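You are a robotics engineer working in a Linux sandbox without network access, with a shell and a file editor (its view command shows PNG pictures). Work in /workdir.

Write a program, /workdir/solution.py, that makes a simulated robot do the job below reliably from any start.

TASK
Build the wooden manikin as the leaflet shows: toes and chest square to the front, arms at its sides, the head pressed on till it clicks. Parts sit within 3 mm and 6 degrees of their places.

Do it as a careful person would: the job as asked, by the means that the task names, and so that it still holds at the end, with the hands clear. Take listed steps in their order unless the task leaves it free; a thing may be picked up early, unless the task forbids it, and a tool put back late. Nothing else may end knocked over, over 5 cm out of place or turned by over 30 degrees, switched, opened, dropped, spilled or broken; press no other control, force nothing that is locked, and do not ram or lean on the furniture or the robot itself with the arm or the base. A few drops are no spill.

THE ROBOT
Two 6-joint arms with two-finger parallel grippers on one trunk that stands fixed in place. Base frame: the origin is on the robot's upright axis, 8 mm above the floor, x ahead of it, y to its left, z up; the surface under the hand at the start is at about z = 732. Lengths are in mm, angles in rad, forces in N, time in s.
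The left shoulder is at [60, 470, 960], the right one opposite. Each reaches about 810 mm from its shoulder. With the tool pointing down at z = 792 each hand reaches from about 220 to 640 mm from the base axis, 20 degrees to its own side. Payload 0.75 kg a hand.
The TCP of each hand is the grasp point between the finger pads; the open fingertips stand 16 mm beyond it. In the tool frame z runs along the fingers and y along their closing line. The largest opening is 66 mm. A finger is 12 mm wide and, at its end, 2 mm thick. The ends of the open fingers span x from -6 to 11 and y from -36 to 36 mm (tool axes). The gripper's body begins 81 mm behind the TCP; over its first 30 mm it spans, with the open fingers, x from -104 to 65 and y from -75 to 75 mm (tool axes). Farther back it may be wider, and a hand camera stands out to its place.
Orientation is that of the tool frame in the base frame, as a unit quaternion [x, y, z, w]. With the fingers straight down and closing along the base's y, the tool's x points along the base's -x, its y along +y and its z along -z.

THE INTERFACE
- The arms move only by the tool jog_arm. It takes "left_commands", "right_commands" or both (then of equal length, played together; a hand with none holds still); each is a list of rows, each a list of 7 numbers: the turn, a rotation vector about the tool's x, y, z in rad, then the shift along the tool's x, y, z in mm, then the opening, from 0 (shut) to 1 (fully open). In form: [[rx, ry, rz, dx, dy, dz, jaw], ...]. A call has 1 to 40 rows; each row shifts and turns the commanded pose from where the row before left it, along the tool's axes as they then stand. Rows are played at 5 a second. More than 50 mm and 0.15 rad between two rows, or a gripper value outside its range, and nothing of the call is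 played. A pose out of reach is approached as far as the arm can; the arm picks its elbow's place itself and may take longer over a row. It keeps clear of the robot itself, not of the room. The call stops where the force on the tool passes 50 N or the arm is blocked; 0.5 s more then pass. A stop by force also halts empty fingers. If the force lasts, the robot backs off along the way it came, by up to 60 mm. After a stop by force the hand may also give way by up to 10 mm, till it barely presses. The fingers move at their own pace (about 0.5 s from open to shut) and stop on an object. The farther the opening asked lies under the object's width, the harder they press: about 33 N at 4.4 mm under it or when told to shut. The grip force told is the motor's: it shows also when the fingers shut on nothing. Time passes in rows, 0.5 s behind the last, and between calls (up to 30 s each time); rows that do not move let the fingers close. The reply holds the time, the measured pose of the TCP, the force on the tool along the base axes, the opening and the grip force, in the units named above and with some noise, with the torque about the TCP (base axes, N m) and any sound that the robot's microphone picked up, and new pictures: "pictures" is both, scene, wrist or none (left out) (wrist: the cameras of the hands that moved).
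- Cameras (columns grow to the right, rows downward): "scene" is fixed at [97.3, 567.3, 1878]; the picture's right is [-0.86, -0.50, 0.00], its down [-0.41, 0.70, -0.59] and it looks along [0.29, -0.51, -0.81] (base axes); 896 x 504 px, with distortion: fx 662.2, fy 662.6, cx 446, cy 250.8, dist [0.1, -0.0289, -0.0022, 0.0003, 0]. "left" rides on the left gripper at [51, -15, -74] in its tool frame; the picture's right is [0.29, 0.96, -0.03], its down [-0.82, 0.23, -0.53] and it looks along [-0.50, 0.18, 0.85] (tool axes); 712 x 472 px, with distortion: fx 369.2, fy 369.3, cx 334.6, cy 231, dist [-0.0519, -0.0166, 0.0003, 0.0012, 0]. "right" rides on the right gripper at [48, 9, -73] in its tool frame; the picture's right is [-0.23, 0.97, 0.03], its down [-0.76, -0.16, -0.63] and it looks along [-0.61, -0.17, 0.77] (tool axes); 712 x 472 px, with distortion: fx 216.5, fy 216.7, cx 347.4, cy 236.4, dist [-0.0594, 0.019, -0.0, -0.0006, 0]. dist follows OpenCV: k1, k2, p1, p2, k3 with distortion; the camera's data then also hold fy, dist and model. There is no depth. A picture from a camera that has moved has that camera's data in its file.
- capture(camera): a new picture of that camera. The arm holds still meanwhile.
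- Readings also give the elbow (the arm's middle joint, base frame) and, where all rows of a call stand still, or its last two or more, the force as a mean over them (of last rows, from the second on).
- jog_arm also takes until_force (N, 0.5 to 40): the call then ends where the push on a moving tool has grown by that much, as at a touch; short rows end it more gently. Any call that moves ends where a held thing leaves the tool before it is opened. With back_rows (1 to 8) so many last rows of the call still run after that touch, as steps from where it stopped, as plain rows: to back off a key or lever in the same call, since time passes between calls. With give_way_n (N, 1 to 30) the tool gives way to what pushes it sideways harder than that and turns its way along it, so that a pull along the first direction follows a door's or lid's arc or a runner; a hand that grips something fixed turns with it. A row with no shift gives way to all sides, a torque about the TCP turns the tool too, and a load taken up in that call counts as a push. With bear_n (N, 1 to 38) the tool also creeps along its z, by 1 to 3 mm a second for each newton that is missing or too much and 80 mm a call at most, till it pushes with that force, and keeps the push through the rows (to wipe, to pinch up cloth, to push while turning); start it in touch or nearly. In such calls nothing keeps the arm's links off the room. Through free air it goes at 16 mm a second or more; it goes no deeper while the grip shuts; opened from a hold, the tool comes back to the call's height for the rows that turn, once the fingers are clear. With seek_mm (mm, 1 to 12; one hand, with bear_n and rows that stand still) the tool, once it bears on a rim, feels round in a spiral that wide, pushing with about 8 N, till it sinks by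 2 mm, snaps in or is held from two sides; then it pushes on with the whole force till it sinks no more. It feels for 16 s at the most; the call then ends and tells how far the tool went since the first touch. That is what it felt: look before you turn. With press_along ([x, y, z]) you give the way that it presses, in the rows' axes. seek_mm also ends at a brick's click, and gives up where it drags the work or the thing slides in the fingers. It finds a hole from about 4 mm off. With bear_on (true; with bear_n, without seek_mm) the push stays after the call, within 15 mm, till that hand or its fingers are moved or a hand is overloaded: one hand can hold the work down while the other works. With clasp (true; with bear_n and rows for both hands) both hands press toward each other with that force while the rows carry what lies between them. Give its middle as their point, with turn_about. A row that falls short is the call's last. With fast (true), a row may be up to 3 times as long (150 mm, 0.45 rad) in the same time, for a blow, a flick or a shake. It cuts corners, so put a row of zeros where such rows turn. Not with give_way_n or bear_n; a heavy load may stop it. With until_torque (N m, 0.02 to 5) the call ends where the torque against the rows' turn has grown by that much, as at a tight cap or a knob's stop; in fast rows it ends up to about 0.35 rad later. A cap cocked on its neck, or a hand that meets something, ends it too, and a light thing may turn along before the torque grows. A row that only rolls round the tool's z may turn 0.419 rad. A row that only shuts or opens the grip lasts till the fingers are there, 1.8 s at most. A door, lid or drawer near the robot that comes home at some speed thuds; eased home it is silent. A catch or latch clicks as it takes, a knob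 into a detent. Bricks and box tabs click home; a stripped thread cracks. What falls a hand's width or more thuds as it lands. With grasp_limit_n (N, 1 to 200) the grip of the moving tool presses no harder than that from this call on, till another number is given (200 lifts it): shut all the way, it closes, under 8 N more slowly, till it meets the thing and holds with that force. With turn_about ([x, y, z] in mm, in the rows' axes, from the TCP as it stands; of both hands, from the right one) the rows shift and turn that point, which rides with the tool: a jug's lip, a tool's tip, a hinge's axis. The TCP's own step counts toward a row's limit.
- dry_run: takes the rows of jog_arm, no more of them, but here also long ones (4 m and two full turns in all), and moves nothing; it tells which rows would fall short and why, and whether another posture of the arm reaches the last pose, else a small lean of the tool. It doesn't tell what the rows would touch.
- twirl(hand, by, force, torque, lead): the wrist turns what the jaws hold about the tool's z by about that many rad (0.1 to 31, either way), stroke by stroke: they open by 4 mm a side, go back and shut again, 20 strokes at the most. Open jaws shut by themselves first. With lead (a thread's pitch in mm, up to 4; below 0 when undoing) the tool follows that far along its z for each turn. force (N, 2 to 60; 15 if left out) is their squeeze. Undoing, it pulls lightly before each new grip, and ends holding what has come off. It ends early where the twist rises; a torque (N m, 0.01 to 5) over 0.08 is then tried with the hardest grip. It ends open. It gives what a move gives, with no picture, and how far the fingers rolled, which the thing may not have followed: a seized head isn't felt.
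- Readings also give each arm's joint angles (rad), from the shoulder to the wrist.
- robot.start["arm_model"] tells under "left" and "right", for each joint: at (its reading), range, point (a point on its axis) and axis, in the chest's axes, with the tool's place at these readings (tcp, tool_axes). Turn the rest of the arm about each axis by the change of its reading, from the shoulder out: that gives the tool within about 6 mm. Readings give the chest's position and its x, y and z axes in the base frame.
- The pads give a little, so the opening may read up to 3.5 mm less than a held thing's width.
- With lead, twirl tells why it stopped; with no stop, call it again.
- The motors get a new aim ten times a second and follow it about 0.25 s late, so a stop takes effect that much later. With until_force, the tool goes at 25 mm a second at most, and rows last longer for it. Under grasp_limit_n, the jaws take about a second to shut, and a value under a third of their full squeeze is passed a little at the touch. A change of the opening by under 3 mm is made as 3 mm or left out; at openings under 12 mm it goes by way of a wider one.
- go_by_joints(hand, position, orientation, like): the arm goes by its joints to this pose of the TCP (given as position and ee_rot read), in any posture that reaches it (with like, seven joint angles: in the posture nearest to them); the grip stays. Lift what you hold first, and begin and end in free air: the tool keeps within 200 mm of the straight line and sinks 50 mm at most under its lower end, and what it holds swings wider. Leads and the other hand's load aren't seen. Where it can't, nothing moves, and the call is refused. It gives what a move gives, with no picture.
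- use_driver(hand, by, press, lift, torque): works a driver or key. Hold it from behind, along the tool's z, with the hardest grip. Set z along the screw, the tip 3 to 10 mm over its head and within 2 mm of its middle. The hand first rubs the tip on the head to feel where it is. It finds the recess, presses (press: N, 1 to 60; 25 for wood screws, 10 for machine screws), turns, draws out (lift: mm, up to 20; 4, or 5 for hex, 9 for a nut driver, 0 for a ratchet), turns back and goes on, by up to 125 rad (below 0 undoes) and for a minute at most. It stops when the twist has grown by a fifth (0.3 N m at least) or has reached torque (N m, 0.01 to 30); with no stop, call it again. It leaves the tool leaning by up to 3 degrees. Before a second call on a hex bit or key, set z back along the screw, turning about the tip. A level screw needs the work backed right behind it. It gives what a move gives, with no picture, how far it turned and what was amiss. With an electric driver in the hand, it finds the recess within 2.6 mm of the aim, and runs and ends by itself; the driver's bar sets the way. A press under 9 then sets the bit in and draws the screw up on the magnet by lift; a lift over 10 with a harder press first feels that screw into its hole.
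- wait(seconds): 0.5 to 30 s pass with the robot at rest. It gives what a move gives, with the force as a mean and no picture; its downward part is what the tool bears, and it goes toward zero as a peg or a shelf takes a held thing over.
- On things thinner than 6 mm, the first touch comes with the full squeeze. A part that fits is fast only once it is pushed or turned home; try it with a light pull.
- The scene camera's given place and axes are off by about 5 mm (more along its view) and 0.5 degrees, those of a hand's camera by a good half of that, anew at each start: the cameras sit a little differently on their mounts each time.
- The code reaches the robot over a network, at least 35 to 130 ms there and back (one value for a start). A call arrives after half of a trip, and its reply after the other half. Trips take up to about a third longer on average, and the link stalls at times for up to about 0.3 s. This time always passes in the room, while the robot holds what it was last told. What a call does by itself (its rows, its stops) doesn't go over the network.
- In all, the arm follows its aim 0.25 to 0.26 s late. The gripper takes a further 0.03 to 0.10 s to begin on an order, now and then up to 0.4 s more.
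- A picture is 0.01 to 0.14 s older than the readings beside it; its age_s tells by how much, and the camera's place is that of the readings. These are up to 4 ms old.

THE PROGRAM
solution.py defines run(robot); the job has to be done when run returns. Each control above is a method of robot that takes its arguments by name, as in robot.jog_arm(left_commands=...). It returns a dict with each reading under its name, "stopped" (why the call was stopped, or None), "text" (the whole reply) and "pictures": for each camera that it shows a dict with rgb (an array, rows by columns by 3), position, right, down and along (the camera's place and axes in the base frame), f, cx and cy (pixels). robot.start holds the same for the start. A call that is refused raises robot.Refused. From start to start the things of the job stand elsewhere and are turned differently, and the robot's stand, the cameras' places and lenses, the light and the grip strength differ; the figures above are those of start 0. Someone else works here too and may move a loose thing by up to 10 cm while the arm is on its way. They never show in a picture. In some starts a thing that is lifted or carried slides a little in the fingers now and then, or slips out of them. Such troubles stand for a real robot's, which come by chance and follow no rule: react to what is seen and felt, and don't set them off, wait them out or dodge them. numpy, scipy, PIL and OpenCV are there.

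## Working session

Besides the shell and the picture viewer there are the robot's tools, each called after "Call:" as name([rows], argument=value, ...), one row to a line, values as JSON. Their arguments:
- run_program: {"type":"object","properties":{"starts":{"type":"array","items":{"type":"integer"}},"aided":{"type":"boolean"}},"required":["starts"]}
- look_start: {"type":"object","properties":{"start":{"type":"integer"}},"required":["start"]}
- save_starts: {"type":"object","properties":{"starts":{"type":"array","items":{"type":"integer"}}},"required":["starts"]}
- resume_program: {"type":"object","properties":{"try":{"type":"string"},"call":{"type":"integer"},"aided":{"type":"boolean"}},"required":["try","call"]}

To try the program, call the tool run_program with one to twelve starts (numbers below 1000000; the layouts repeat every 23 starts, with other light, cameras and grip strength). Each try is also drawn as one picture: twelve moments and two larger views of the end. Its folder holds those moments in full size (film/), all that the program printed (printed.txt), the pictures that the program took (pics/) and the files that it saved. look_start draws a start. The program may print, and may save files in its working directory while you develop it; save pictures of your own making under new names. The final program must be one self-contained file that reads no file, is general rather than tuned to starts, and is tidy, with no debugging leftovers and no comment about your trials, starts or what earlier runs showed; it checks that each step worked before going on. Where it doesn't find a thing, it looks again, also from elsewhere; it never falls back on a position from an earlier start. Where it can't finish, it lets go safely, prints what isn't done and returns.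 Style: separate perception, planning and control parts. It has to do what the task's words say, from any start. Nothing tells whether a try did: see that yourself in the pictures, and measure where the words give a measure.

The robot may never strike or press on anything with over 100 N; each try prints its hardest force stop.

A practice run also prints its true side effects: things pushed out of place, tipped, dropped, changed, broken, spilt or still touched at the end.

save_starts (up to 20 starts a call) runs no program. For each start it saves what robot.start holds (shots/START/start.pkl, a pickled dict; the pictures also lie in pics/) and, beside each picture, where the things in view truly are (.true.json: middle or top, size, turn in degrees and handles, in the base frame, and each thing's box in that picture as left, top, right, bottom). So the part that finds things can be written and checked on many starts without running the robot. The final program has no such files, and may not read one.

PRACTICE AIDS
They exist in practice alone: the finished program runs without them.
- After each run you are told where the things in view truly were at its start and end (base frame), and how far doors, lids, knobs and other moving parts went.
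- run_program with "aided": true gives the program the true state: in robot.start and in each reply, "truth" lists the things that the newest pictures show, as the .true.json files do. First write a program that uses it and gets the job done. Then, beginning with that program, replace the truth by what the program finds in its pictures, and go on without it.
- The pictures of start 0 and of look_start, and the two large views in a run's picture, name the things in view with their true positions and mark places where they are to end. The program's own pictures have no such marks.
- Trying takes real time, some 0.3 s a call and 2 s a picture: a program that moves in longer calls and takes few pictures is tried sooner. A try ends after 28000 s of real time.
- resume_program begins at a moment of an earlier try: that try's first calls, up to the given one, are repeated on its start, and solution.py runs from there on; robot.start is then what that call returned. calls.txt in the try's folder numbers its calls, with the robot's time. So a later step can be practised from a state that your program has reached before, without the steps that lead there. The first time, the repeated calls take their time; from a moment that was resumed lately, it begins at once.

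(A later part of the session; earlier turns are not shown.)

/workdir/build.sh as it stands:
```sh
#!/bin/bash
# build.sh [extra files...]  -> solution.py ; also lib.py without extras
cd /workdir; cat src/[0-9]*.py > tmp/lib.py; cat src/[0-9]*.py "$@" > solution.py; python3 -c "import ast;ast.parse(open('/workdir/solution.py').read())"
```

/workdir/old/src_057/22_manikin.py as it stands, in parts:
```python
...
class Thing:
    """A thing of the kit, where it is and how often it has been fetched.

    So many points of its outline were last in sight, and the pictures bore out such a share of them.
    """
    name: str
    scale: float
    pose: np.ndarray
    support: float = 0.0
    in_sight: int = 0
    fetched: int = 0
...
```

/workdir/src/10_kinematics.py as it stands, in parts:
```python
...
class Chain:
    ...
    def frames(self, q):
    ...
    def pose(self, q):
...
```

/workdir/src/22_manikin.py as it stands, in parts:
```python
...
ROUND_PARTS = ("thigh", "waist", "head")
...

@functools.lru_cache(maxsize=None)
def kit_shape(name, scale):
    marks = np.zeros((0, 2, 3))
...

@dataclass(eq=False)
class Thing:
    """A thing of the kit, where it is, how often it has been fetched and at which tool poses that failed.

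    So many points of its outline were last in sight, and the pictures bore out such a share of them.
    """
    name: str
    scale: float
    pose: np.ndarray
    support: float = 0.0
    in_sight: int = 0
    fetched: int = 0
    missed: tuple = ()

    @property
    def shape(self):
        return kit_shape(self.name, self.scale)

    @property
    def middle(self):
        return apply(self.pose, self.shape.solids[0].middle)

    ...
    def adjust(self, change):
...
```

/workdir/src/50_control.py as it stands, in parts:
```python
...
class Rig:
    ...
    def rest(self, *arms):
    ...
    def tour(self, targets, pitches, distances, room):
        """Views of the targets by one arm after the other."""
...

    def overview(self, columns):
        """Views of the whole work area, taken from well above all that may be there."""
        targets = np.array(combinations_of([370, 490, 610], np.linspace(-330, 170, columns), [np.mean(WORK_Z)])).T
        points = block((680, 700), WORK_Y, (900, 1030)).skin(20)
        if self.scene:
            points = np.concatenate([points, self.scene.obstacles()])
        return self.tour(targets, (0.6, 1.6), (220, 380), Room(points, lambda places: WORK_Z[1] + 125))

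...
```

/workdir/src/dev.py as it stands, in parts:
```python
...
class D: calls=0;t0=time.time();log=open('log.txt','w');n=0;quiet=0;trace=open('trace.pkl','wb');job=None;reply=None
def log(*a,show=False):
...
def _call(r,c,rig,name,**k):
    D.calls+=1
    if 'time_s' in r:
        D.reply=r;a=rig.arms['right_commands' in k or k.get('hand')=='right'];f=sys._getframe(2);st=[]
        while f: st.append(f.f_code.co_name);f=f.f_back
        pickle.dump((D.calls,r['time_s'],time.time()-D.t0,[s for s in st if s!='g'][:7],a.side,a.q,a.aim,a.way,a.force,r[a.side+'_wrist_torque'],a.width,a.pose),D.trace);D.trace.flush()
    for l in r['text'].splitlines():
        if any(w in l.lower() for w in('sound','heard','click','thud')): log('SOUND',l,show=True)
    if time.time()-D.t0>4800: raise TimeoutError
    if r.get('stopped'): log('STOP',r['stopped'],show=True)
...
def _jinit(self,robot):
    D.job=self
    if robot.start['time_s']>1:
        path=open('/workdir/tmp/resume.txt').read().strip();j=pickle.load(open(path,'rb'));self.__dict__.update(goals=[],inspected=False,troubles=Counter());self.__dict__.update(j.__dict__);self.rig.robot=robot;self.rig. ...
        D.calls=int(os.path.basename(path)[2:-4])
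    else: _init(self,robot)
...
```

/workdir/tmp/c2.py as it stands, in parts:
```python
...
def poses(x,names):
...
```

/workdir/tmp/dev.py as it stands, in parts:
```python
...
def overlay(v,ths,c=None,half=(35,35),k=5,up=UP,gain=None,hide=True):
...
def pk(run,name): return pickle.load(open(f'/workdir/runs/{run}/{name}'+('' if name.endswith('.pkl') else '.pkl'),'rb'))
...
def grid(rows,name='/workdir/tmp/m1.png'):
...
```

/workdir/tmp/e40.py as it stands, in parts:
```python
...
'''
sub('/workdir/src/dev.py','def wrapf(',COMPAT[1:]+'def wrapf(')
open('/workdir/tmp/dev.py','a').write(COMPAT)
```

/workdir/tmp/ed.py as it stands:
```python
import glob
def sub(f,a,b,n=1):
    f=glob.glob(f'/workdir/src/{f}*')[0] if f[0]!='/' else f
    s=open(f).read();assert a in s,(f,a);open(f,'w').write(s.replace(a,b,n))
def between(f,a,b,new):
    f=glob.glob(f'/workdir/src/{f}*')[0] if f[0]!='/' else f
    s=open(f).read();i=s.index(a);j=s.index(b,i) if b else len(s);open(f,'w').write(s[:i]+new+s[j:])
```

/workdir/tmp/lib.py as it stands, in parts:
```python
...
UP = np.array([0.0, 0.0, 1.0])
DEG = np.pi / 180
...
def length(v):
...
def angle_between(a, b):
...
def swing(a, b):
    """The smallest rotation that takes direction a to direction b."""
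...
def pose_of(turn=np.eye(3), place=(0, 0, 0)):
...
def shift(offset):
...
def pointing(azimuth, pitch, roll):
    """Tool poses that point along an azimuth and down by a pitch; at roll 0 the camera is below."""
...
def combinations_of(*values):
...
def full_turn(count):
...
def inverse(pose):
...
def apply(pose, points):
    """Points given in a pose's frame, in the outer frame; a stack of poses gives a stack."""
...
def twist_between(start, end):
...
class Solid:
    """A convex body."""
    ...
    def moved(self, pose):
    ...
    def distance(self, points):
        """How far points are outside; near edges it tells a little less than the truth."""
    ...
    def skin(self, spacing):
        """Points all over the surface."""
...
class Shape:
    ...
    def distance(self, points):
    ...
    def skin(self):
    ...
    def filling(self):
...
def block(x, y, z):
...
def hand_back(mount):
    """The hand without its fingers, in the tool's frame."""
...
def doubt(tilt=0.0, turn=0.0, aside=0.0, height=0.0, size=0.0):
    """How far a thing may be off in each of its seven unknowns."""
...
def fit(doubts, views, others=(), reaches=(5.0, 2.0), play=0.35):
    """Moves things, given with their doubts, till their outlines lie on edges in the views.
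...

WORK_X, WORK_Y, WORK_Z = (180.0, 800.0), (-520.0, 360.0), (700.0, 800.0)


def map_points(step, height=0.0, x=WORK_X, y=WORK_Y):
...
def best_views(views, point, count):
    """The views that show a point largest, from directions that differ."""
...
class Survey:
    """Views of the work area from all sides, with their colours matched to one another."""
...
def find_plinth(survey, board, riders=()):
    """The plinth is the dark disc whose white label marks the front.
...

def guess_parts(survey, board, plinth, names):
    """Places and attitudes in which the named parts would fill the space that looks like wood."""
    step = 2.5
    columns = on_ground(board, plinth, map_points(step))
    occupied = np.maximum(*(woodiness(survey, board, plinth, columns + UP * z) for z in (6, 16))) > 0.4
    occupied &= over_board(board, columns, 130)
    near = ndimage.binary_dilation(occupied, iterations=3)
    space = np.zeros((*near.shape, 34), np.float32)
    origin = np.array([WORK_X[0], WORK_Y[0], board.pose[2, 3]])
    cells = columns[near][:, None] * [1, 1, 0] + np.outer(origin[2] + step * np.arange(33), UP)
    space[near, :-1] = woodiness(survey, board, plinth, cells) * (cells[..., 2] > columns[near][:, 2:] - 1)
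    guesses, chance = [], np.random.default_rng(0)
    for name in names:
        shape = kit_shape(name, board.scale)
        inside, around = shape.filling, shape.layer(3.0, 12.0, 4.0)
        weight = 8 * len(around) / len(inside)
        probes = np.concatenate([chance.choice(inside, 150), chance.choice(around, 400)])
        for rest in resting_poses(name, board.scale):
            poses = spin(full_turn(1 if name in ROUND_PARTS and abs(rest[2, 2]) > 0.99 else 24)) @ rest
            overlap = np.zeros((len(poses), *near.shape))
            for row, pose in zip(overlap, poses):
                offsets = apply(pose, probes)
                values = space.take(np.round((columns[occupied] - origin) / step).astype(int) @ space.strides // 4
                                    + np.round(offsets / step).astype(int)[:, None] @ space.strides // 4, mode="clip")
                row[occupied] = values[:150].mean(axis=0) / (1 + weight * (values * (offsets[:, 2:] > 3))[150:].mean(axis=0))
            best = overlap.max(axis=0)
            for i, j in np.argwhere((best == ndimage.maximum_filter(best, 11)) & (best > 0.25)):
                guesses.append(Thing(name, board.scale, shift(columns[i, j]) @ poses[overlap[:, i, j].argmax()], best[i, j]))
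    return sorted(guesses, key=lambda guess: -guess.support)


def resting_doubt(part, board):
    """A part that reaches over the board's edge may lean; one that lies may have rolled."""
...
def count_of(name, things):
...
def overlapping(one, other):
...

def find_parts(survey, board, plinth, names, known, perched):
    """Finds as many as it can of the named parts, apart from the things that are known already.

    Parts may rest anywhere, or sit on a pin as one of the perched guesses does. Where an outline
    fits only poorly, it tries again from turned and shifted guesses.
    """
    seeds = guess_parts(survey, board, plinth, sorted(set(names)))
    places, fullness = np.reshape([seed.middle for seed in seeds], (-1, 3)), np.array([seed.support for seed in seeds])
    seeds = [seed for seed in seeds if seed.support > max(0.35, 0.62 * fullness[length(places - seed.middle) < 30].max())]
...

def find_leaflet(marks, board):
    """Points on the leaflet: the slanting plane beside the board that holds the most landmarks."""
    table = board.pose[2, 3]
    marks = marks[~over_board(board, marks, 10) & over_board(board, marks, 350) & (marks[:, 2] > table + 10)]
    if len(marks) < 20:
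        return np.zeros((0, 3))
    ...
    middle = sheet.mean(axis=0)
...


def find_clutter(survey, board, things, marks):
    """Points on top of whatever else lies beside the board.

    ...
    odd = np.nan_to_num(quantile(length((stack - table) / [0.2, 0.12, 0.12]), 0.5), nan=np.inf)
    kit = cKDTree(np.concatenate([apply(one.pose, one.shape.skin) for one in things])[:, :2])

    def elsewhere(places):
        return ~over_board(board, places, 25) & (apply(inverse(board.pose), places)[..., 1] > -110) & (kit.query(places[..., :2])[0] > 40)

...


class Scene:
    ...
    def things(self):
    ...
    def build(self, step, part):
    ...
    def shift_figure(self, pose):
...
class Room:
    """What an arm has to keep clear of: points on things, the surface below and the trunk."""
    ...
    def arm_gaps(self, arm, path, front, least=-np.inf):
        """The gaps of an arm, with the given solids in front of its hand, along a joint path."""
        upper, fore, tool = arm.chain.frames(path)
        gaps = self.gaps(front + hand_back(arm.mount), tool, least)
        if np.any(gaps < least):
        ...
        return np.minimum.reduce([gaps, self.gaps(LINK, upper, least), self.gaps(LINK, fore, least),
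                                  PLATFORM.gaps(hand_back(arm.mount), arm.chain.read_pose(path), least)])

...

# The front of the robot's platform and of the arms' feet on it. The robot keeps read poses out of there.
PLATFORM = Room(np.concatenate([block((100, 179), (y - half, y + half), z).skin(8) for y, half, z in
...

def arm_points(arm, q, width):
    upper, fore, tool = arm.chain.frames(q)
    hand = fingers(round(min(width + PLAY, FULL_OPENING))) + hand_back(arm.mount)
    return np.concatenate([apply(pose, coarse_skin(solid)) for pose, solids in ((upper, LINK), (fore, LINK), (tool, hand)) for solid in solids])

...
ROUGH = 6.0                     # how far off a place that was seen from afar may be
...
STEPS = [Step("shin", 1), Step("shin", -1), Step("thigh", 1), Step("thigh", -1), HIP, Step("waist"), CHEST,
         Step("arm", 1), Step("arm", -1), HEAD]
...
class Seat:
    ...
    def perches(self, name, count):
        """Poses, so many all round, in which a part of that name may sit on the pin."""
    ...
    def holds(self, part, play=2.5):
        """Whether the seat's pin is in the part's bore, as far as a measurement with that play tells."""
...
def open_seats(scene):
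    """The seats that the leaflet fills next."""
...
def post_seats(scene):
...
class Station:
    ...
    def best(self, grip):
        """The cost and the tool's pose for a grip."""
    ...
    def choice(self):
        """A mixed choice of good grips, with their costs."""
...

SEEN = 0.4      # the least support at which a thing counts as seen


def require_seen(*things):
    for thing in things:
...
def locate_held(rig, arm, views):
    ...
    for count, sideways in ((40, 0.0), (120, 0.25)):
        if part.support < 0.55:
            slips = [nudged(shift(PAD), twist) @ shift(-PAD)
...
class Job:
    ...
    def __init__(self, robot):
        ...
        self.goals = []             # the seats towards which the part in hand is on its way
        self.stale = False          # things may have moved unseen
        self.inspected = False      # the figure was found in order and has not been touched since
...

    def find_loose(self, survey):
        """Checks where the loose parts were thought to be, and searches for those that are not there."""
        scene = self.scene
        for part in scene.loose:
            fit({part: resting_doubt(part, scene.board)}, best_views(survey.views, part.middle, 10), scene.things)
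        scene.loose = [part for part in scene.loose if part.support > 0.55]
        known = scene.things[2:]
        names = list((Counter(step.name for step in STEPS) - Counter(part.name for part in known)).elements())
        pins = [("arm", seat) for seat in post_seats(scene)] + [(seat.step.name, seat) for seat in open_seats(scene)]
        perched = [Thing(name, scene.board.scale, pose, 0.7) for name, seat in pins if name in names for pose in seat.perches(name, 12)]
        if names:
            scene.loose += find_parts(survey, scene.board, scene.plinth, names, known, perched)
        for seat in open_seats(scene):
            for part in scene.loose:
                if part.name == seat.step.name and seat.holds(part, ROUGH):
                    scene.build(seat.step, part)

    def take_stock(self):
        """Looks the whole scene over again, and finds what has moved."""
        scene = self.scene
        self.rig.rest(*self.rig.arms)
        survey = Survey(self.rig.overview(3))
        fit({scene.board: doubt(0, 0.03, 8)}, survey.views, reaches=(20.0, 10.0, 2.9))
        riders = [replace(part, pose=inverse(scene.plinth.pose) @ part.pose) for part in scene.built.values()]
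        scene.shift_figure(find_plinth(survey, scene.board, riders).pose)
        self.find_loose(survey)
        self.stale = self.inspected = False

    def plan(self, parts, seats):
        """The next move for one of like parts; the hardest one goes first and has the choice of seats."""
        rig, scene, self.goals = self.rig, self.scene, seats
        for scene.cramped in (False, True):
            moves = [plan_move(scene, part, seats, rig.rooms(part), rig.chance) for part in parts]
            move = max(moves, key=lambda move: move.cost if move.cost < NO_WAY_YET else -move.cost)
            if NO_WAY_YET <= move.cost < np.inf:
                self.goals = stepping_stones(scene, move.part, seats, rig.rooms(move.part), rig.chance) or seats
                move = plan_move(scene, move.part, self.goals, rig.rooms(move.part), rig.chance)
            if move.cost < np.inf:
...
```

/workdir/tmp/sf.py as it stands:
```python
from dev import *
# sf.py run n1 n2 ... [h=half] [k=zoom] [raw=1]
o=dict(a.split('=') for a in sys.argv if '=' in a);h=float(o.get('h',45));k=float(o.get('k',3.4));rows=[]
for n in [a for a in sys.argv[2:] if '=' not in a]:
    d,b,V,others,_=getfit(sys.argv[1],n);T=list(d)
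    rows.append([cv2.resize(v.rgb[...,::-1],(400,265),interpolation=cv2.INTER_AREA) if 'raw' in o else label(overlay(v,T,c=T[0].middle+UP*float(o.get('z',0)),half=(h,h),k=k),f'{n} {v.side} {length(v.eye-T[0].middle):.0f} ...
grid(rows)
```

```bash
cd /workdir/tmp; cp ../old/src_057/22_manikin.py ../src/22_manikin.py; cat > e.py <<'EOF'
from ed import *
sub('22','''    """A thing of the kit, where it is and how often it has been fetched.
''','''    """A thing of the kit, where it is, how often it has been fetched and at which tool poses that failed.
''')
sub('22','''    fetched: int = 0
''','''    fetched: int = 0
    missed: tuple = ()
''')
between('40',"# The front of the robot's platform","\n\ndef arm_points",'''# The front of the robot's platform, which the robot keeps its read poses out of.
PLATFORM = Room(block((100, 179), (-620, 620), (770, 835)).skin(8), lambda places: 0.0)
''')
sub('40','''        upper, fore, tool = arm.chain.frames(path)
        gaps = self.gaps(front + hand_back(arm.mount), tool, least)''','''        (upper, fore, tool), hand = arm.chain.frames(path), front + hand_back(arm.mount)
        gaps = self.gaps(hand, tool, least)''')
sub('40','PLATFORM.gaps(hand_back(arm.mount), ','PLATFORM.gaps(hand, ')
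between('22','''@functools.lru_cache(maxsize=None)
def resting_poses''','@dataclass(eq=False)','''def laid_down(name, scale, candidates):
    """Poses of a part on the plane z = 0, with its weight over the origin, one for each distinct way down."""
    shape, downs = kit_shape(name, scale), []
    for down in candidates:
        if name in ROUND_PARTS:
            down = np.array([length(down[:2]), 0, -abs(down[2]) if name == "waist" else down[2]])
        if all(angle_between(down, other) > 0.5 for other in downs):
            downs.append(down)
    turns = [swing(down + [1e-6, 0, 0], -UP) for down in downs]
    return [pose_of(turn, [*-(turn @ shape.filling.mean(axis=0))[:2], -(shape.corners @ turn[2]).min()]) for turn in turns]


@functools.lru_cache(maxsize=None)
def resting_poses(name, scale):
    """The ways in which a part rests steadily."""
    shape = kit_shape(name, scale)
    hull, weight = Solid(shape.corners), shape.filling.mean(axis=0)
    heights = -(hull.normals @ weight + hull.levels)
    steady = (hull.distance(weight + hull.normals * heights[:, None]) < 0.02) & (heights < 30)
    return laid_down(name, scale, [*[-UP] * (name != "arm"), *hull.normals[steady][np.argsort(heights[steady])]])


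@functools.lru_cache(maxsize=None)
def tumbled_poses(name, scale):
    """Attitudes all round, for a part that leans or has come to rest on a narrow face."""
    return laid_down(name, scale, pointing(*combinations_of(full_turn(12), np.arange(-90, 91, 30) * DEG, [0]))[:, :3, 2])


''')
sub('34','''def guess_parts(survey, board, plinth, names):
    """Places and attitudes in which the named parts would fill the space that looks like wood."""''','''def guess_parts(survey, board, plinth, names, attitudes):
    """Poses, from the attitudes given for each name, in which parts would best fill the space that looks like wood."""''')
sub('34','for rest in resting_poses(name, board.scale):','for rest in attitudes(name, board.scale):')
sub('34','''(best > 0.25)):
                guesses.append(Thing(name, board.scale, shift(columns[i, j]) @ poses[overlap[:, i, j].argmax()], best[i, j]))
    return sorted(guesses, key=lambda guess: -guess.support)
''','''(best > 0.35)):
                guesses.append(Thing(name, board.scale, shift(columns[i, j]) @ poses[overlap[:, i, j].argmax()], best[i, j]))
    places, fullness = np.reshape([guess.middle for guess in guesses], (-1, 3)), np.array([guess.support for guess in guesses])
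    return [guess for guess in guesses if guess.support > 0.62 * fullness[length(places - guess.middle) < 30].max()]
''')
between('34','def find_parts','def find_leaflet','''def find_parts(survey, board, plinth, names, known, seeds):
    """Finds as many as it can of the named parts from first guesses, apart from the things that are known already.

    Where an outline fits only poorly, it tries again from the best fits so far and from turned and shifted guesses.
    """
    merit, found, chance = {}, [], np.random.default_rng(0)

    def wanted(guesses):
        sure = [part for part in found if part.support > SURE]
        return (guess for guess in guesses if count_of(guess.name, sure) < names.count(guess.name)
                and not any(overlapping(guess, thing) for thing in sure + known))

    def try_out(seed, fullness, scatter):
        guess = replace(seed)
        guess.adjust(scatter * doubt(0, np.pi, 6, 0) * chance.uniform(-1, 1, 7))
        fit({guess: resting_doubt(guess, board)}, best_views(survey.views, guess.middle, 8), [board, plinth])
        merit[guess] = guess.support + fullness

    for seed in seeds:
        try_out(seed, 0.15 * seed.support, 0)
    for rounds_left in (3, 2, 1, 0):
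        ranking, found = sorted(merit, key=merit.get, reverse=True), []
        for guess in ranking:
            if (guess.support > SEEN and count_of(guess.name, found) < names.count(guess.name)
                    and not any(overlapping(guess, thing) for thing in found + known)):
                found.append(guess)
        if rounds_left and (open_seeds := list(wanted(seeds))):
            odds = np.array([seed.support for seed in open_seeds]) ** 4
            for seed in chance.choice(open_seeds, 60, p=odds / odds.sum()):
                try_out(seed, 0.15 * seed.support, 1)
            for guess in itertools.islice(wanted(ranking), 10):
                try_out(guess, merit[guess] - guess.support, 0.03)
    for part in found:
        fit({part: resting_doubt(part, board)}, best_views(survey.views, part.middle, 14), [board, plinth, *found, *known], (2.5,))
    return found


''')
sub('34','''(700.0, 800.0)
''','''(700.0, 800.0)
SEEN, SURE = 0.4, 0.55      # the least support at which a thing counts as seen, and at which no better fit is sought
''')
sub('52','''SEEN = 0.4      # the least support at which a thing counts as seen


''','')
sub('52','if part.support < 0.55:','if part.support < SURE:')
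between('60','    def find_loose','    def plan(self','''    def find_loose(self, survey):
        """Checks where the loose parts were thought to be, and searches for those that are not there."""
        scene = self.scene
        for part in scene.loose:
            fit({part: resting_doubt(part, scene.board)}, best_views(survey.views, part.middle, 10), scene.things)
        for attitudes in (resting_poses, tumbled_poses):
            self.search(survey, attitudes)
        for seat in open_seats(scene):
            for part in scene.loose:
                if part.name == seat.step.name and seat.holds(part, ROUGH):
                    scene.build(seat.step, part)

    def search(self, survey, attitudes):
        """Searches the ground and the pins for parts that are missing or unsure, and notes where wood is left unexplained."""
        scene = self.scene
        unsure, scene.loose = ([part for part in scene.loose if (part.support > SURE) == sure] for sure in (False, True))
        known, self.suspects = scene.things[2:], []
        if names := list((Counter(step.name for step in STEPS) - Counter(part.name for part in known)).elements()):
            pins = [("arm", seat) for seat in post_seats(scene)] + [(seat.step.name, seat) for seat in open_seats(scene)]
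            perched = [Thing(name, scene.board.scale, pose, 0.7) for name, seat in pins if name in names for pose in seat.perches(name, 12)]
            lying = guess_parts(survey, scene.board, scene.plinth, sorted(set(names)), attitudes)
            scene.loose += find_parts(survey, scene.board, scene.plinth, names, known, clear_of(known, unsure + perched + lying))
            self.suspects = likeliest_spots(clear_of([part for part in scene.things[2:] if part in known or part.support > SURE], lying))

    def take_stock(self):
        """Looks the whole scene over again, and finds what has moved."""
        scene = self.scene
        self.rig.rest(*self.rig.arms)
        survey = Survey(self.rig.overview(3, self.suspects))
        fit({scene.board: doubt(0, 0.03, 8)}, survey.views, reaches=(20.0, 10.0, 2.9))
        riders = [replace(part, pose=inverse(scene.plinth.pose) @ part.pose) for part in scene.built.values()]
        scene.shift_figure(find_plinth(survey, scene.board, riders).pose)
        self.find_loose(survey)
        scene.clutter = [points[apart_from(scene.loose, points, 30)] for points in scene.clutter]
        self.stale = self.inspected = False

''')
sub('60','''        self.stale = False          # things''','''        self.suspects = []          # spots where a missing part may be
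        self.stale = False          # things''')
sub('34','''def find_parts(''','''def clear_of(things, guesses):
    return [guess for guess in guesses if not any(overlapping(guess, thing) for thing in things)]


def likeliest_spots(guesses):
    spots = []
    for guess in sorted(guesses, key=lambda one: -one.support):
        if all(length(guess.middle - spot) > 70 for spot in spots):
            spots.append(guess.middle)
    return spots[:2]


def find_parts(''')
sub('34','''    kit = cKDTree(np.concatenate([apply(one.pose, one.shape.skin) for one in things])[:, :2])
''','')
sub('34','(kit.query(places[..., :2])[0] > 40)','apart_from(things, places, 40)')
sub('34','''def find_clutter(''','''def apart_from(things, places, gap):
    """Which places, seen from above, have a gap to all the things."""
    return cKDTree(np.concatenate([apply(one.pose, one.shape.skin) for one in things])[:, :2]).query(places[..., :2])[0] > gap


def find_clutter(''')
sub('60','apart_from(scene.loose, points, 30)','apart_from(scene.things[1:], points, 30)')
sub('50','''    def overview(self, columns):
        """Views of the whole work area, taken from well above all that may be there."""''','''    def overview(self, columns, spots=()):
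        """Views of the whole work area and more of some spots, taken from well above all that may be there."""''')
sub('50','return self.tour(targets, (0.6, 1.6)','return self.tour([*targets, *spots, *spots], (0.6, 1.6)')
sub('/workdir/src/dev.py','goals=[],','goals=[],suspects=[],')
EOF
python3 e.py; ../build.sh src/dev.py; cat > d5.py <<'EOF'
from dev import *
# d5.py run:survey ... [fresh]
for a in sys.argv[1:]:
    if ':' not in a: continue
    run,n=a.split(':');job,V=pk(run,'survey'+n);sc=job.scene;old=[replace(p) for p in sc.loose];t=time.time()
    if 'fresh' in sys.argv: sc.loose=[]
    job.find_loose(Survey(V));o=[]
    for p in sc.loose:
        d=min([length(twist_between(q.pose,p.pose)[3:]) if p.name=='waist' and 0 else np.mean(cKDTree(apply(q.pose,q.shape.skin)).query(apply(p.pose,p.shape.skin))[0]) for q in old if q.name==p.name],default=99)
        o.append(f'{p.name[:2]}{p.support:.2f}'+(f'(!{d:.0f})' if d>1.3 else ''))
    print(a,len(old),len(sc.loose),f'{time.time()-t:.0f}s',*o,[s.round().tolist() for s in job.suspects],flush=True)
EOF
python3 d5.py 057_start252:94 057_start252:180 fresh & python3 d5.py 057_start252:731 057_start252:785 057_start252:842; wait
```

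```text
057_start252:731 3 4 60s ar0.57 ar0.62 he0.59 ch0.61(!99) [[696.0, -194.0, 765.0], [237.0, 238.0, 758.0]]
057_start252:94 7 10 98s th0.70 wa0.63 th0.68 sh0.68 hi0.72 ar0.57 ar0.55 sh0.66(!107) ch0.56(!99) he0.50(!99) [[475.0, -288.0, 765.0], [691.0, -188.0, 769.0]]
057_start252:785 3 4 51s ar0.60 ar0.55 he0.57 ch0.60(!99) [[696.0, -191.0, 765.0], [241.0, 236.0, 758.0]]
057_start252:842 3 4 53s ar0.58 ar0.58 he0.56 ch0.60(!99) [[689.0, -186.0, 767.0], [243.0, 238.0, 758.0]]
057_start252:180 9 10 104s th0.71 wa0.64 th0.69 hi0.73 sh0.69 ar0.57 ar0.55 ch0.56(!99) he0.51(!2) sh0.51 [[475.0, -288.0, 766.0], [691.0, -188.0, 769.0]]
```

```bash
cd /workdir/tmp; python3 -m cProfile -s cumtime d5.py 057_start252:731 | head -32 | cut -c1-140
```

```text
057_start252:731 3 4 67s ar0.57 ar0.62 he0.59 ch0.61(!99) [[696.0, -194.0, 765.0], [237.0, 238.0, 758.0]]
         20935287 function calls (20916927 primitive calls) in 68.370 seconds

   Ordered by: cumulative time

   ncalls  tottime  percall  cumtime  percall filename:lineno(function)
    534/1    0.010    0.000   68.372   68.372 {built-in method builtins.exec}
        1    0.003    0.003   68.372   68.372 d5.py:1(<module>)
        1    0.000    0.000   66.492   66.492 lib.py:2401(find_loose)
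        2    0.002    0.001   66.004   33.002 lib.py:2413(search)
        2    0.003    0.002   54.873   27.437 lib.py:1064(find_parts)
      482    0.033    0.000   54.476    0.113 lib.py:1076(try_out)
      486   13.110    0.027   49.981    0.103 lib.py:783(fit)
      971    0.761    0.001   28.389    0.029 lib.py:758(outline_evidence)
  1404974   13.370    0.000   13.370    0.000 {method 'reduce' of 'numpy.ufunc' objects}
     7475    1.500    0.000   12.488    0.002 lib.py:723(find_edges)
   236587    5.385    0.000   11.206    0.000 lib.py:275(hides)
        2    2.760    1.380   10.198    5.099 lib.py:1003(guess_parts)
    13362    0.381    0.000    9.589    0.001 lib.py:712(hidden)
   185053    0.109    0.000    5.726    0.000 {method 'sum' of 'numpy.ndarray' objects}
   185053    0.063    0.000    5.617    0.000 _methods.py:49(_sum)
     7475    0.905    0.000    5.395    0.001 lib.py:341(outline)
    14950    0.582    0.000    5.153    0.000 lib.py:739(contrast)
      486    0.029    0.000    4.921    0.010 lib.py:852(best_views)
   489912    1.846    0.000    4.697    0.000 _linalg.py:2623(norm)
   329161    0.310    0.000    4.084    0.000 lib.py:49(length)
    38417    0.103    0.000    3.418    0.000 lib.py:592(project)
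        6    0.592    0.099    3.417    0.570 lib.py:984(woodiness)
     8531    3.205    0.000    3.205    0.000 {method 'take' of 'numpy.ndarray' objects}
       72    0.005    0.000    3.159    0.044 __init__.py:1(<module>)
    44850    0.583    0.000    2.787    0.000 lib.py:740(<genexpr>)
    30342    0.038    0.000    2.414    0.000 lib.py:708(sample)
```

```bash
cd /workdir/tmp; cat > d6.py <<'EOF'
from dev import *
job,V=pk('057_start252','survey180');sc=job.scene;j2,_=pk('057_start252','survey244')
A=[p for p in sc.loose if p.name=='shin' and p.support<.55][0];B=min([p for p in j2.scene.loose if p.name=='shin'],key=lambda p:length(p.middle-A.middle))
H=[p for p in sc.loose if p.name=='head'][0]
print(A.middle,A.pose[2,:3],B.middle,B.pose[2,:3],B.support)
W=best_views(V,B.middle,8);C=replace(B);fit({C:resting_doubt(C,sc.board)},W,[sc.board,sc.plinth]);print(C.support)
G=guess_parts(Survey(V),sc.board,sc.plinth,['shin'],resting_poses)
for g in G:
    if length(g.middle-B.middle)<50:
        s=g.support;t=twist_between(g.pose,B.pose);fit({g:resting_doubt(g,sc.board)},W,[sc.board,sc.plinth]);print(round(s,2),t[:3]/DEG,t[3:],g.support)
grid([[overlay(v,[g],half=(45,45),k=2.6) for v in best_views(V,g.middle,5)] for g in (A,B,H)])
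EOF
python3 d6.py
```

```text
[ 432.2  -236.71  787.74] [0. 0. 1.] [ 432.47 -236.94  787.21] [-0.  0.  1.] 0.6862506999948759
0.6616020399622597
0.48 [-0.06  0.16 -3.03] [-1.21  0.52  0.48] 0.6615017420410526
0.39 [ 58.24 -79.97  78.63] [17.74 -8.98 -6.43] 0.18185152260192794
0.36 [13.86 87.79 -2.46] [-39.41   1.41  -6.37] 0.1937937442003501
```

View /workdir/tmp/m1.png

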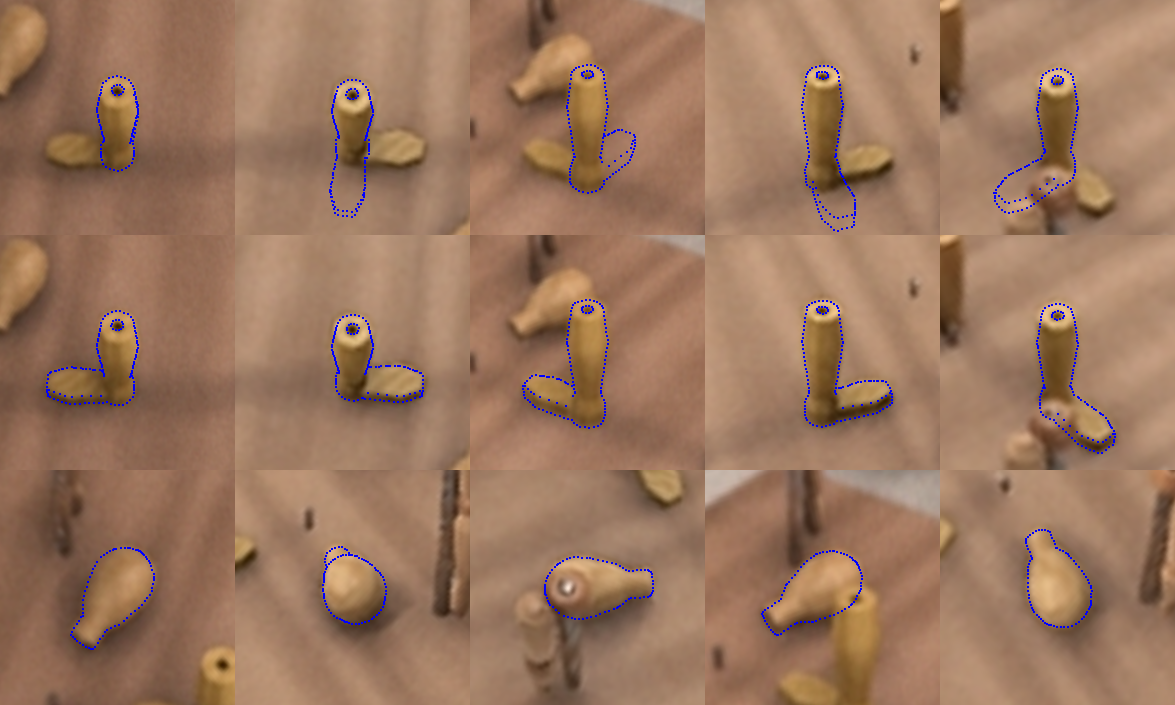

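```bash
cd /workdir/tmp; cat > e.py <<'EOF'
from ed import *
sub('34','''    def try_out(seed, fullness, scatter):
        guess = replace(seed)
        guess.adjust(scatter * doubt(0, np.pi, 6, 0) * chance.uniform(-1, 1, 7))
        fit({guess: resting_doubt(guess, board)}, best_views(survey.views, guess.middle, 8), [board, plinth])
        merit[guess] = guess.support + fullness

    for seed in seeds:
        try_out(seed, 0.15 * seed.support, 0)
''','''    def try_out(seed, turn=0.0, aside=0.0):
        guess = replace(seed)
        guess.adjust(doubt(turn=turn) + doubt(aside=aside) * chance.uniform(-1, 1, 7))
        fit({guess: resting_doubt(guess, board)}, best_views(survey.views, guess.middle, 8), [board, plinth])
        fullness[guess] = fullness.get(seed, seed.support)

    for seed in seeds:
        try_out(seed)
''')
sub('34','merit, found, chance = {}, [], np.random.default_rng(0)','fullness, found, chance = {}, [], np.random.default_rng(0)')
sub('34','sorted(merit, key=merit.get, reverse=True), []','sorted(fullness, key=lambda guess: -guess.support - 0.15 * fullness[guess]), []')
sub('34','''                try_out(seed, 0.15 * seed.support, 1)
            for guess in itertools.islice(wanted(ranking), 10):
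                try_out(guess, merit[guess] - guess.support, 0.03)
''','''                try_out(seed, chance.uniform(-np.pi, np.pi), 6)
            for guess in itertools.islice(wanted(ranking), 10):
                try_out(guess)
            for guess, turn in itertools.product(wanted(found), full_turn(6)):
                try_out(guess, turn + 20 * DEG * rounds_left)
''')
sub('60','''        unsure, scene.loose = ([part for part in scene.loose if (part.support > SURE) == sure] for sure in (False, True))
''','''        unsure = [replace(part, support=0.8) for part in scene.loose if SEEN < part.support <= SURE]
        scene.loose = [part for part in scene.loose if part.support > SURE]
''')
sub('60','''            self.suspects = likeliest_spots(clear_of([part for part in scene.things[2:] if part in known or part.support > SURE], lying))
''','''            if len(scene.things[2:]) < len(STEPS):
                self.suspects = likeliest_spots(clear_of(scene.things[2:], lying))
''')
sub('60','"""Searches the ground and the pins for parts that are missing or unsure, and notes where wood is left unexplained."""','"""Searches the ground and the pins for missing or unsure parts, and notes where to look for the rest."""')
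sub('34','return spots[:2]','return spots[:3]')
EOF
python3 e.py; ../build.sh src/dev.py; L=$(for r in 046_start233 046_start246 047_start236 047_start248 048_start230 048_start231 055_start235 055_start237 055_start239 055_start240 056_start241 056_start242 056_start247 056_start271 057_start249 057_start250 057_start251 057_start252; do echo $r:$(ls ../runs/$r/ | grep -o 'survey[0-9]*' | tr -d a-z | sort -n | sed -n 2p); done); python3 d5.py $(echo "$L" | awk 'NR%2==0') fresh > o1.txt 2>&1 & python3 d5.py $(echo "$L" | awk 'NR%2==1') fresh > o2.txt 2>&1; wait; cat o1.txt o2.txt
```

```text
046_start246:180 10 10 27s th0.74 th0.72 hi0.70 wa0.71 he0.70 ar0.67 sh0.68 ar0.62 sh0.63 ch0.60 []
047_start248:180 10 10 30s wa0.77 th0.79 he0.72 th0.69 hi0.74 sh0.74 ar0.66 ar0.62 sh0.67 ch0.63 []
048_start231:180 10 10 29s wa0.75 th0.68 th0.67 hi0.70 ar0.65 ch0.65 ar0.64 he0.62 sh0.68 sh0.72 []
055_start237:180 10 10 55s hi0.74 th0.69 th0.70 sh0.71 sh0.66 wa0.70 ar0.60 ar0.63 ch0.60 he0.51 []
055_start240:181 10 10 94s th0.81 wa0.83 th0.73 sh0.74 ar0.67 sh0.68 hi0.68 ar0.62 he0.58 ch0.55 []
056_start242:180 10 10 41s th0.76 sh0.72 th0.73 wa0.69 ar0.67 ar0.67 hi0.72 he0.63 ch0.63 sh0.65 []
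056_start271:180 10 10 33s th0.83 th0.78 wa0.75 hi0.76 sh0.71 he0.66 ar0.68 ch0.65 ar0.65 sh0.69 []
057_start250:180 10 10 42s wa0.81 hi0.78 th0.75 th0.73 sh0.71 sh0.69 ar0.66 ar0.66 ch0.68 he0.58 []
057_start252:180 9 10 104s th0.71 wa0.64 th0.69 hi0.73 sh0.69 ar0.57 ar0.55 sh0.67(!3) ch0.56(!99) he0.50(!2) []
046_start233:180 10 10 58s th0.71 wa0.68 sh0.71 hi0.69 sh0.66 ar0.63 ch0.59 ar0.55 th0.68 he0.50 []
047_start236:180 10 10 32s wa0.68 hi0.68 he0.63 ar0.62 sh0.61 ar0.62 sh0.64 th0.59 ch0.57 th0.62 []
048_start230:180 10 10 51s wa0.75 th0.71 th0.71 hi0.61 ar0.58 sh0.64 ch0.61 ar0.58 he0.59 sh0.53 []
055_start235:180 10 10 31s th0.84 sh0.78 th0.75 he0.71 hi0.74 wa0.72 sh0.75 ar0.65 ar0.63 ch0.57 []
055_start239:180 10 10 28s th0.75 wa0.75 th0.75 sh0.70 sh0.67 hi0.72 ar0.66 ch0.61 ar0.63 he0.57 []
056_start241:180 10 10 25s hi0.70 wa0.70 sh0.63 th0.63 ar0.65 th0.63 ch0.59 sh0.64 he0.62 ar0.59 []
056_start247:180 10 10 39s wa0.71 th0.71 th0.69 sh0.67 hi0.71 ar0.63 ar0.63 ch0.65 sh0.63 he0.60 []
057_start249:180 10 10 31s wa0.77 th0.70 th0.67 ar0.66 hi0.69 sh0.61 ar0.57 sh0.66(!2) he0.56 ch0.63 []
057_start251:180 10 10 41s th0.76 wa0.76 th0.74 sh0.75 hi0.71 ar0.67 sh0.71 ch0.63 ar0.60 he0.54 []
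```

```bash
cd /workdir/tmp; grep -n -B14 -A6 TROUBLE ../runs/057_start251/log.txt | cut -c1-190
```

```text
153- 697   fit 80 locate_on_seat lrr arm s0.59 n379 r[ 0.1 -0.2  1.2] d[-1.2  0.4  0.2] chest s0.63 n252 r[-0.2  0.7 -1.5] d[-0.8 -0.6  0.3]
154- 697 PLACED arm -1 h0.4 a1.2 turn1.0 tilt3.8 1435s 
155- 697 CHECKPOINT 1231.40 1435s cpu 111s
156- 700 GRASP arm right cost 19.1 w11.8 at [ 535. -173.  868.] dir [-0.02  0.63 -0.78] -> (np.float64(-77.76184278112497), np.float64(-50.3135321245936), 10.0)
157- 707   fit 81 reach rr arm s0.68 n312 r[0.9 0.  0.7] d[ 0.4 -0.3  0. ]
158- 711   fit 82 reach rrr arm s0.66 n430 r[-0.1  0.1 -0.2] d[-0.2  0.2 -0.1]
159- 714  closed 10.80 err [-0.04  0.83 -0.23]
160- 721   fit 83 has_slipped r arm s0.73 n108 r[-0.4 -1.  -0.1] d[0.5 0.1 1.2]
161- 733   fit 84 locate_held rll arm s0.70 n342 r[-4.5  0.2  1.5] d[ 0.  -0.2  0.6]
162- 733   fit 85 locate_on_seat rll arm s0.70 n339 r[-1.   0.1  0.2] d[-0.  -0.2  0.1]
163- 733  measured h21.9 a1.6 turn1.8 tilt5.5 rise 0.00
164- 735  aimed h5.3 a0.5 turn-0.1 tilt0.2
165- 741  lowered True h0.5 a0.6 turn-0.3 tilt0.4 [-2.8 -7.   4.5]
166- 753   fit 86 locate_on_seat rll arm s0.25 n437 r[-0.9 -2.1 -1.9] d[-0.4  0.2 -1.9]
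167: 753 TROUBLE the arm is not seen where it should be fetch deliver locate_on_seat require_seen
168- 811   fit 87 take_stock llllllllrrrrrrrrr board s0.68 n1944 r[-0.  -0.   0.1] d[0.2 0.  0. ]
169- 811 FOUND head0.57 arm0.49
170- 811 CHECKPOINT 1445.60 1698s cpu 166s
171- 811 GRASP arm left cost 21.4 w10.4 at [376.  70. 760.] dir [ 0.    0.05 -1.  ] -> None
172- 818   fit 88 reach ll arm s0.64 n260 r[-0.3  1.3 -0.4] d[-0.6  0.7 -1.5]
173- 822   fit 89 reach lll arm s0.59 n410 r[ 0.4  0.1 -0.1] d[-1.  -0.2 -0.4]
```

```bash
cd /workdir/tmp; grep  "FOUND\|TROUBLE\|GRASP" ../runs/057_start249/log.txt | cut -c1-150 | head -12;  sed -n 171,200p ../runs/057_start251/log.txt | cut -c1-150; python3 sf.py 057_start251 85 86 h=70 k=2.2
```

```text
  94 FOUND thigh0.71 waist0.78 thigh0.66 hip0.69 arm0.66 chest0.63 shin0.61 arm0.59 head0.55 shin0.47
 180 FOUND thigh0.72 waist0.80 thigh0.68 hip0.71 arm0.68 chest0.65 shin0.65 arm0.61 head0.60 shin0.46
 180 GRASP plinth right cost 0.8 w27.6 at [311. -40. 753.] dir [-0.2   0.28 -0.94] -> [-31.12 -88.42  10.  ]
 228 GRASP shin left cost 6.5 w15.7 at [594. 158. 779.] dir [ 0.15 -0.48 -0.87] -> Step(name='shin', side=-1)
 309 GRASP shin right cost 3.0 w16.8 at [454. -87. 779.] dir [ 0.45  0.22 -0.87] -> Step(name='shin', side=1)
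 385 GRASP thigh left cost 1.6 w21.8 at [402. 168. 778.] dir [ 0.32  0.12 -0.94] -> Step(name='thigh', side=-1)
 449 GRASP thigh right cost 1.9 w21.8 at [463. -12. 779.] dir [ 0.21  0.27 -0.94] -> Step(name='thigh', side=1)
 506 GRASP hip left cost 13.1 w33.5 at [440.  46. 760.] dir [ 0.61 -0.2  -0.76] -> Step(name='hip', side=0)
 621 TROUBLE the left arm finds no free way fetch rest go find_route
 622 TROUBLE the left arm finds no free way take_stock rest go find_route
 623 TROUBLE the left arm finds no free way take_stock rest go find_route
 624 TROUBLE the left arm finds no free way take_stock rest go find_route
 811 GRASP arm left cost 21.4 w10.4 at [376.  70. 760.] dir [ 0.    0.05 -1.  ] -> None
 818   fit 88 reach ll arm s0.64 n260 r[-0.3  1.3 -0.4] d[-0.6  0.7 -1.5]
 822   fit 89 reach lll arm s0.59 n410 r[ 0.4  0.1 -0.1] d[-1.  -0.2 -0.4]
 827  closed 9.20 err [ 1.88  0.53 -0.14]
 830   fit 90 has_slipped l arm s0.60 n72 r[-0.9 -0.7 -0.6] d[ 0.6 -1.1  1.4]
 841   fit 91 locate_held lrr arm s0.66 n307 r[ 3.   6.4 -8.5] d[1.4 4.6 1.6]
 841 GRASP arm right cost 8.4 w14.2 at [ 327. -116. 1159.] dir [ 0.37  0.58 -0.73] -> Step(name='arm', side=1)
 848   fit 92 reach rr arm s0.64 n208 r[-0.1  0.4  0.2] d[0.8 0.2 0.2]
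 852   fit 93 reach rrr arm s0.62 n264 r[-0.1 -0.1  0.2] d[ 0.1  0.  -0. ]
 864  closed 12.90 err [-1.26  0.8   0.27]
 864 CHECKPOINT 1566.80 1834s cpu 174s
 866   fit 94 has_slipped r arm s0.64 n50 r[-1.  -0.3  0.2] d[-0.1  0.2  0.8]
 878   fit 95 locate_held rll arm s0.58 n339 r[ 0.9 -0.5  0.2] d[-0.4 -0.1  1.5]
 878   fit 96 locate_on_seat rll plinth s0.85 n185 r[ 0.   0.  -0.2] d[-0.6  0.   0. ]
 878   fit 97 locate_on_seat rll arm s0.61 n339 r[-0.  -0.1  0.7] d[0.  0.3 0.9] chest s0.68 n116 r[0.7 0.2 0.3] d[-0.4  1.  -0. ]
 878  measured h32.6 a1.2 turn1.0 tilt1.4 rise 15.90
 882  aimed h18.3 a0.5 turn-0.0 tilt0.2
 887  lowered True h4.5 a1.2 turn-0.2 tilt0.4 [3.2 4.  9.1]
 889   fit 98 has_slipped r arm s0.60 n51 r[-0.3 -0.1  0. ] d[0.1 0.  0.1]
 891  lowered False h4.3 a1.2 turn0.2 tilt0.8 [-1.7  0.3 10.7]
 903   fit 99 locate_on_seat rll plinth s0.82 n366 r[ 0.   0.  -0.4] d[ 0.4  0.  -0. ]
 903   fit 100 locate_on_seat rll arm s0.58 n408 r[ 0.1 -0.8 -9.8] d[ 0.1 -0.4 -0. ] chest s0.60 n247 r[ 0.1 -0.3  2.3] d[ 0.6  0.8 -0.1]
 903 PLACED arm 1 h0.4 a1.2 turn-9.4 tilt4.2 1938s 
 903 CHECKPOINT 1625.80 1938s cpu 175s
 906 GRASP head right cost 26.5 w24.8 at [ 540. -127.  764.] dir [ 0.49 -0.01 -0.87] -> (np.float64(191.14581288916466), np.float64(-24.63876647039062
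 913   fit 101 reach rr head s0.71 n172 r[ 0.5 -1.6  0.7] d[ 0.4 -0.1  0.9]
 917   fit 102 reach rrr head s0.74 n257 r[ 0.1 -0.2  0.2] d[-0.  -0.   0.2]
 920  closed 22.30 err [ 0.71  0.31 -0.1 ]
 923   fit 103 has_slipped r head s0.79 n44 r[ 0.2 -0.2  0.3] d[ 0.2 -0.1  0.2]
 934   fit 104 locate_held rll head s0.76 n153 r[-0.5  0.1  0.3] d[ 0.2  0.2 -0.2]
```

View /workdir/tmp/m1.png

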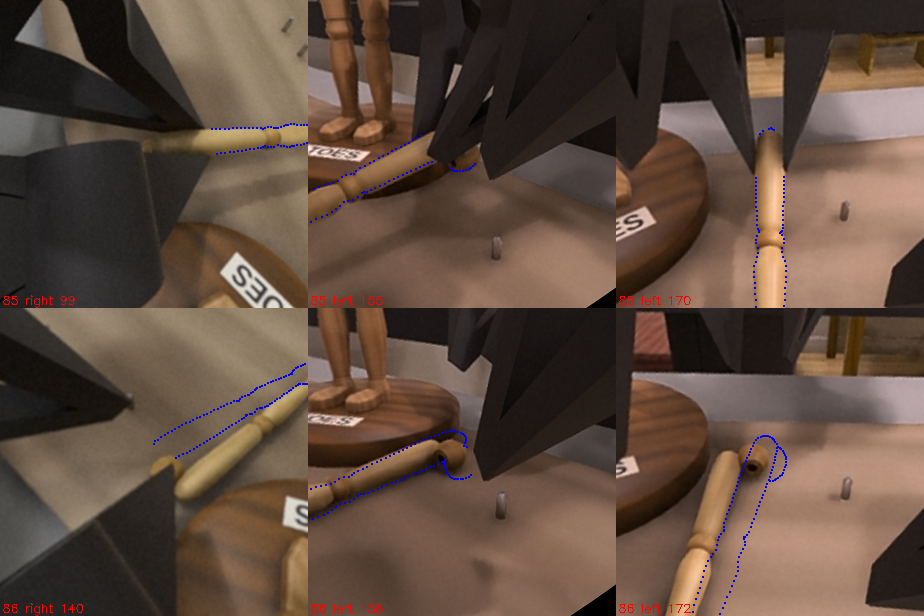

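```bash
cd /workdir; cat > tmp/e.py <<'EOF'
from ed import *
sub('/workdir/src/dev.py','''    if time.time()-D.t0>4800''','''    if "would meet" in r['text']: log('MEET',[l[40:170] for l in r['text'].splitlines() if 'would meet' in l][0],*st[:5])
    if time.time()-D.t0>4800''')
EOF
(cd tmp; python3 e.py); ./build.sh src/dev.py; python3 -m pyflakes tmp/lib.py 2>&1 | head
```

```text
python3.13: No module named pyflakes
```

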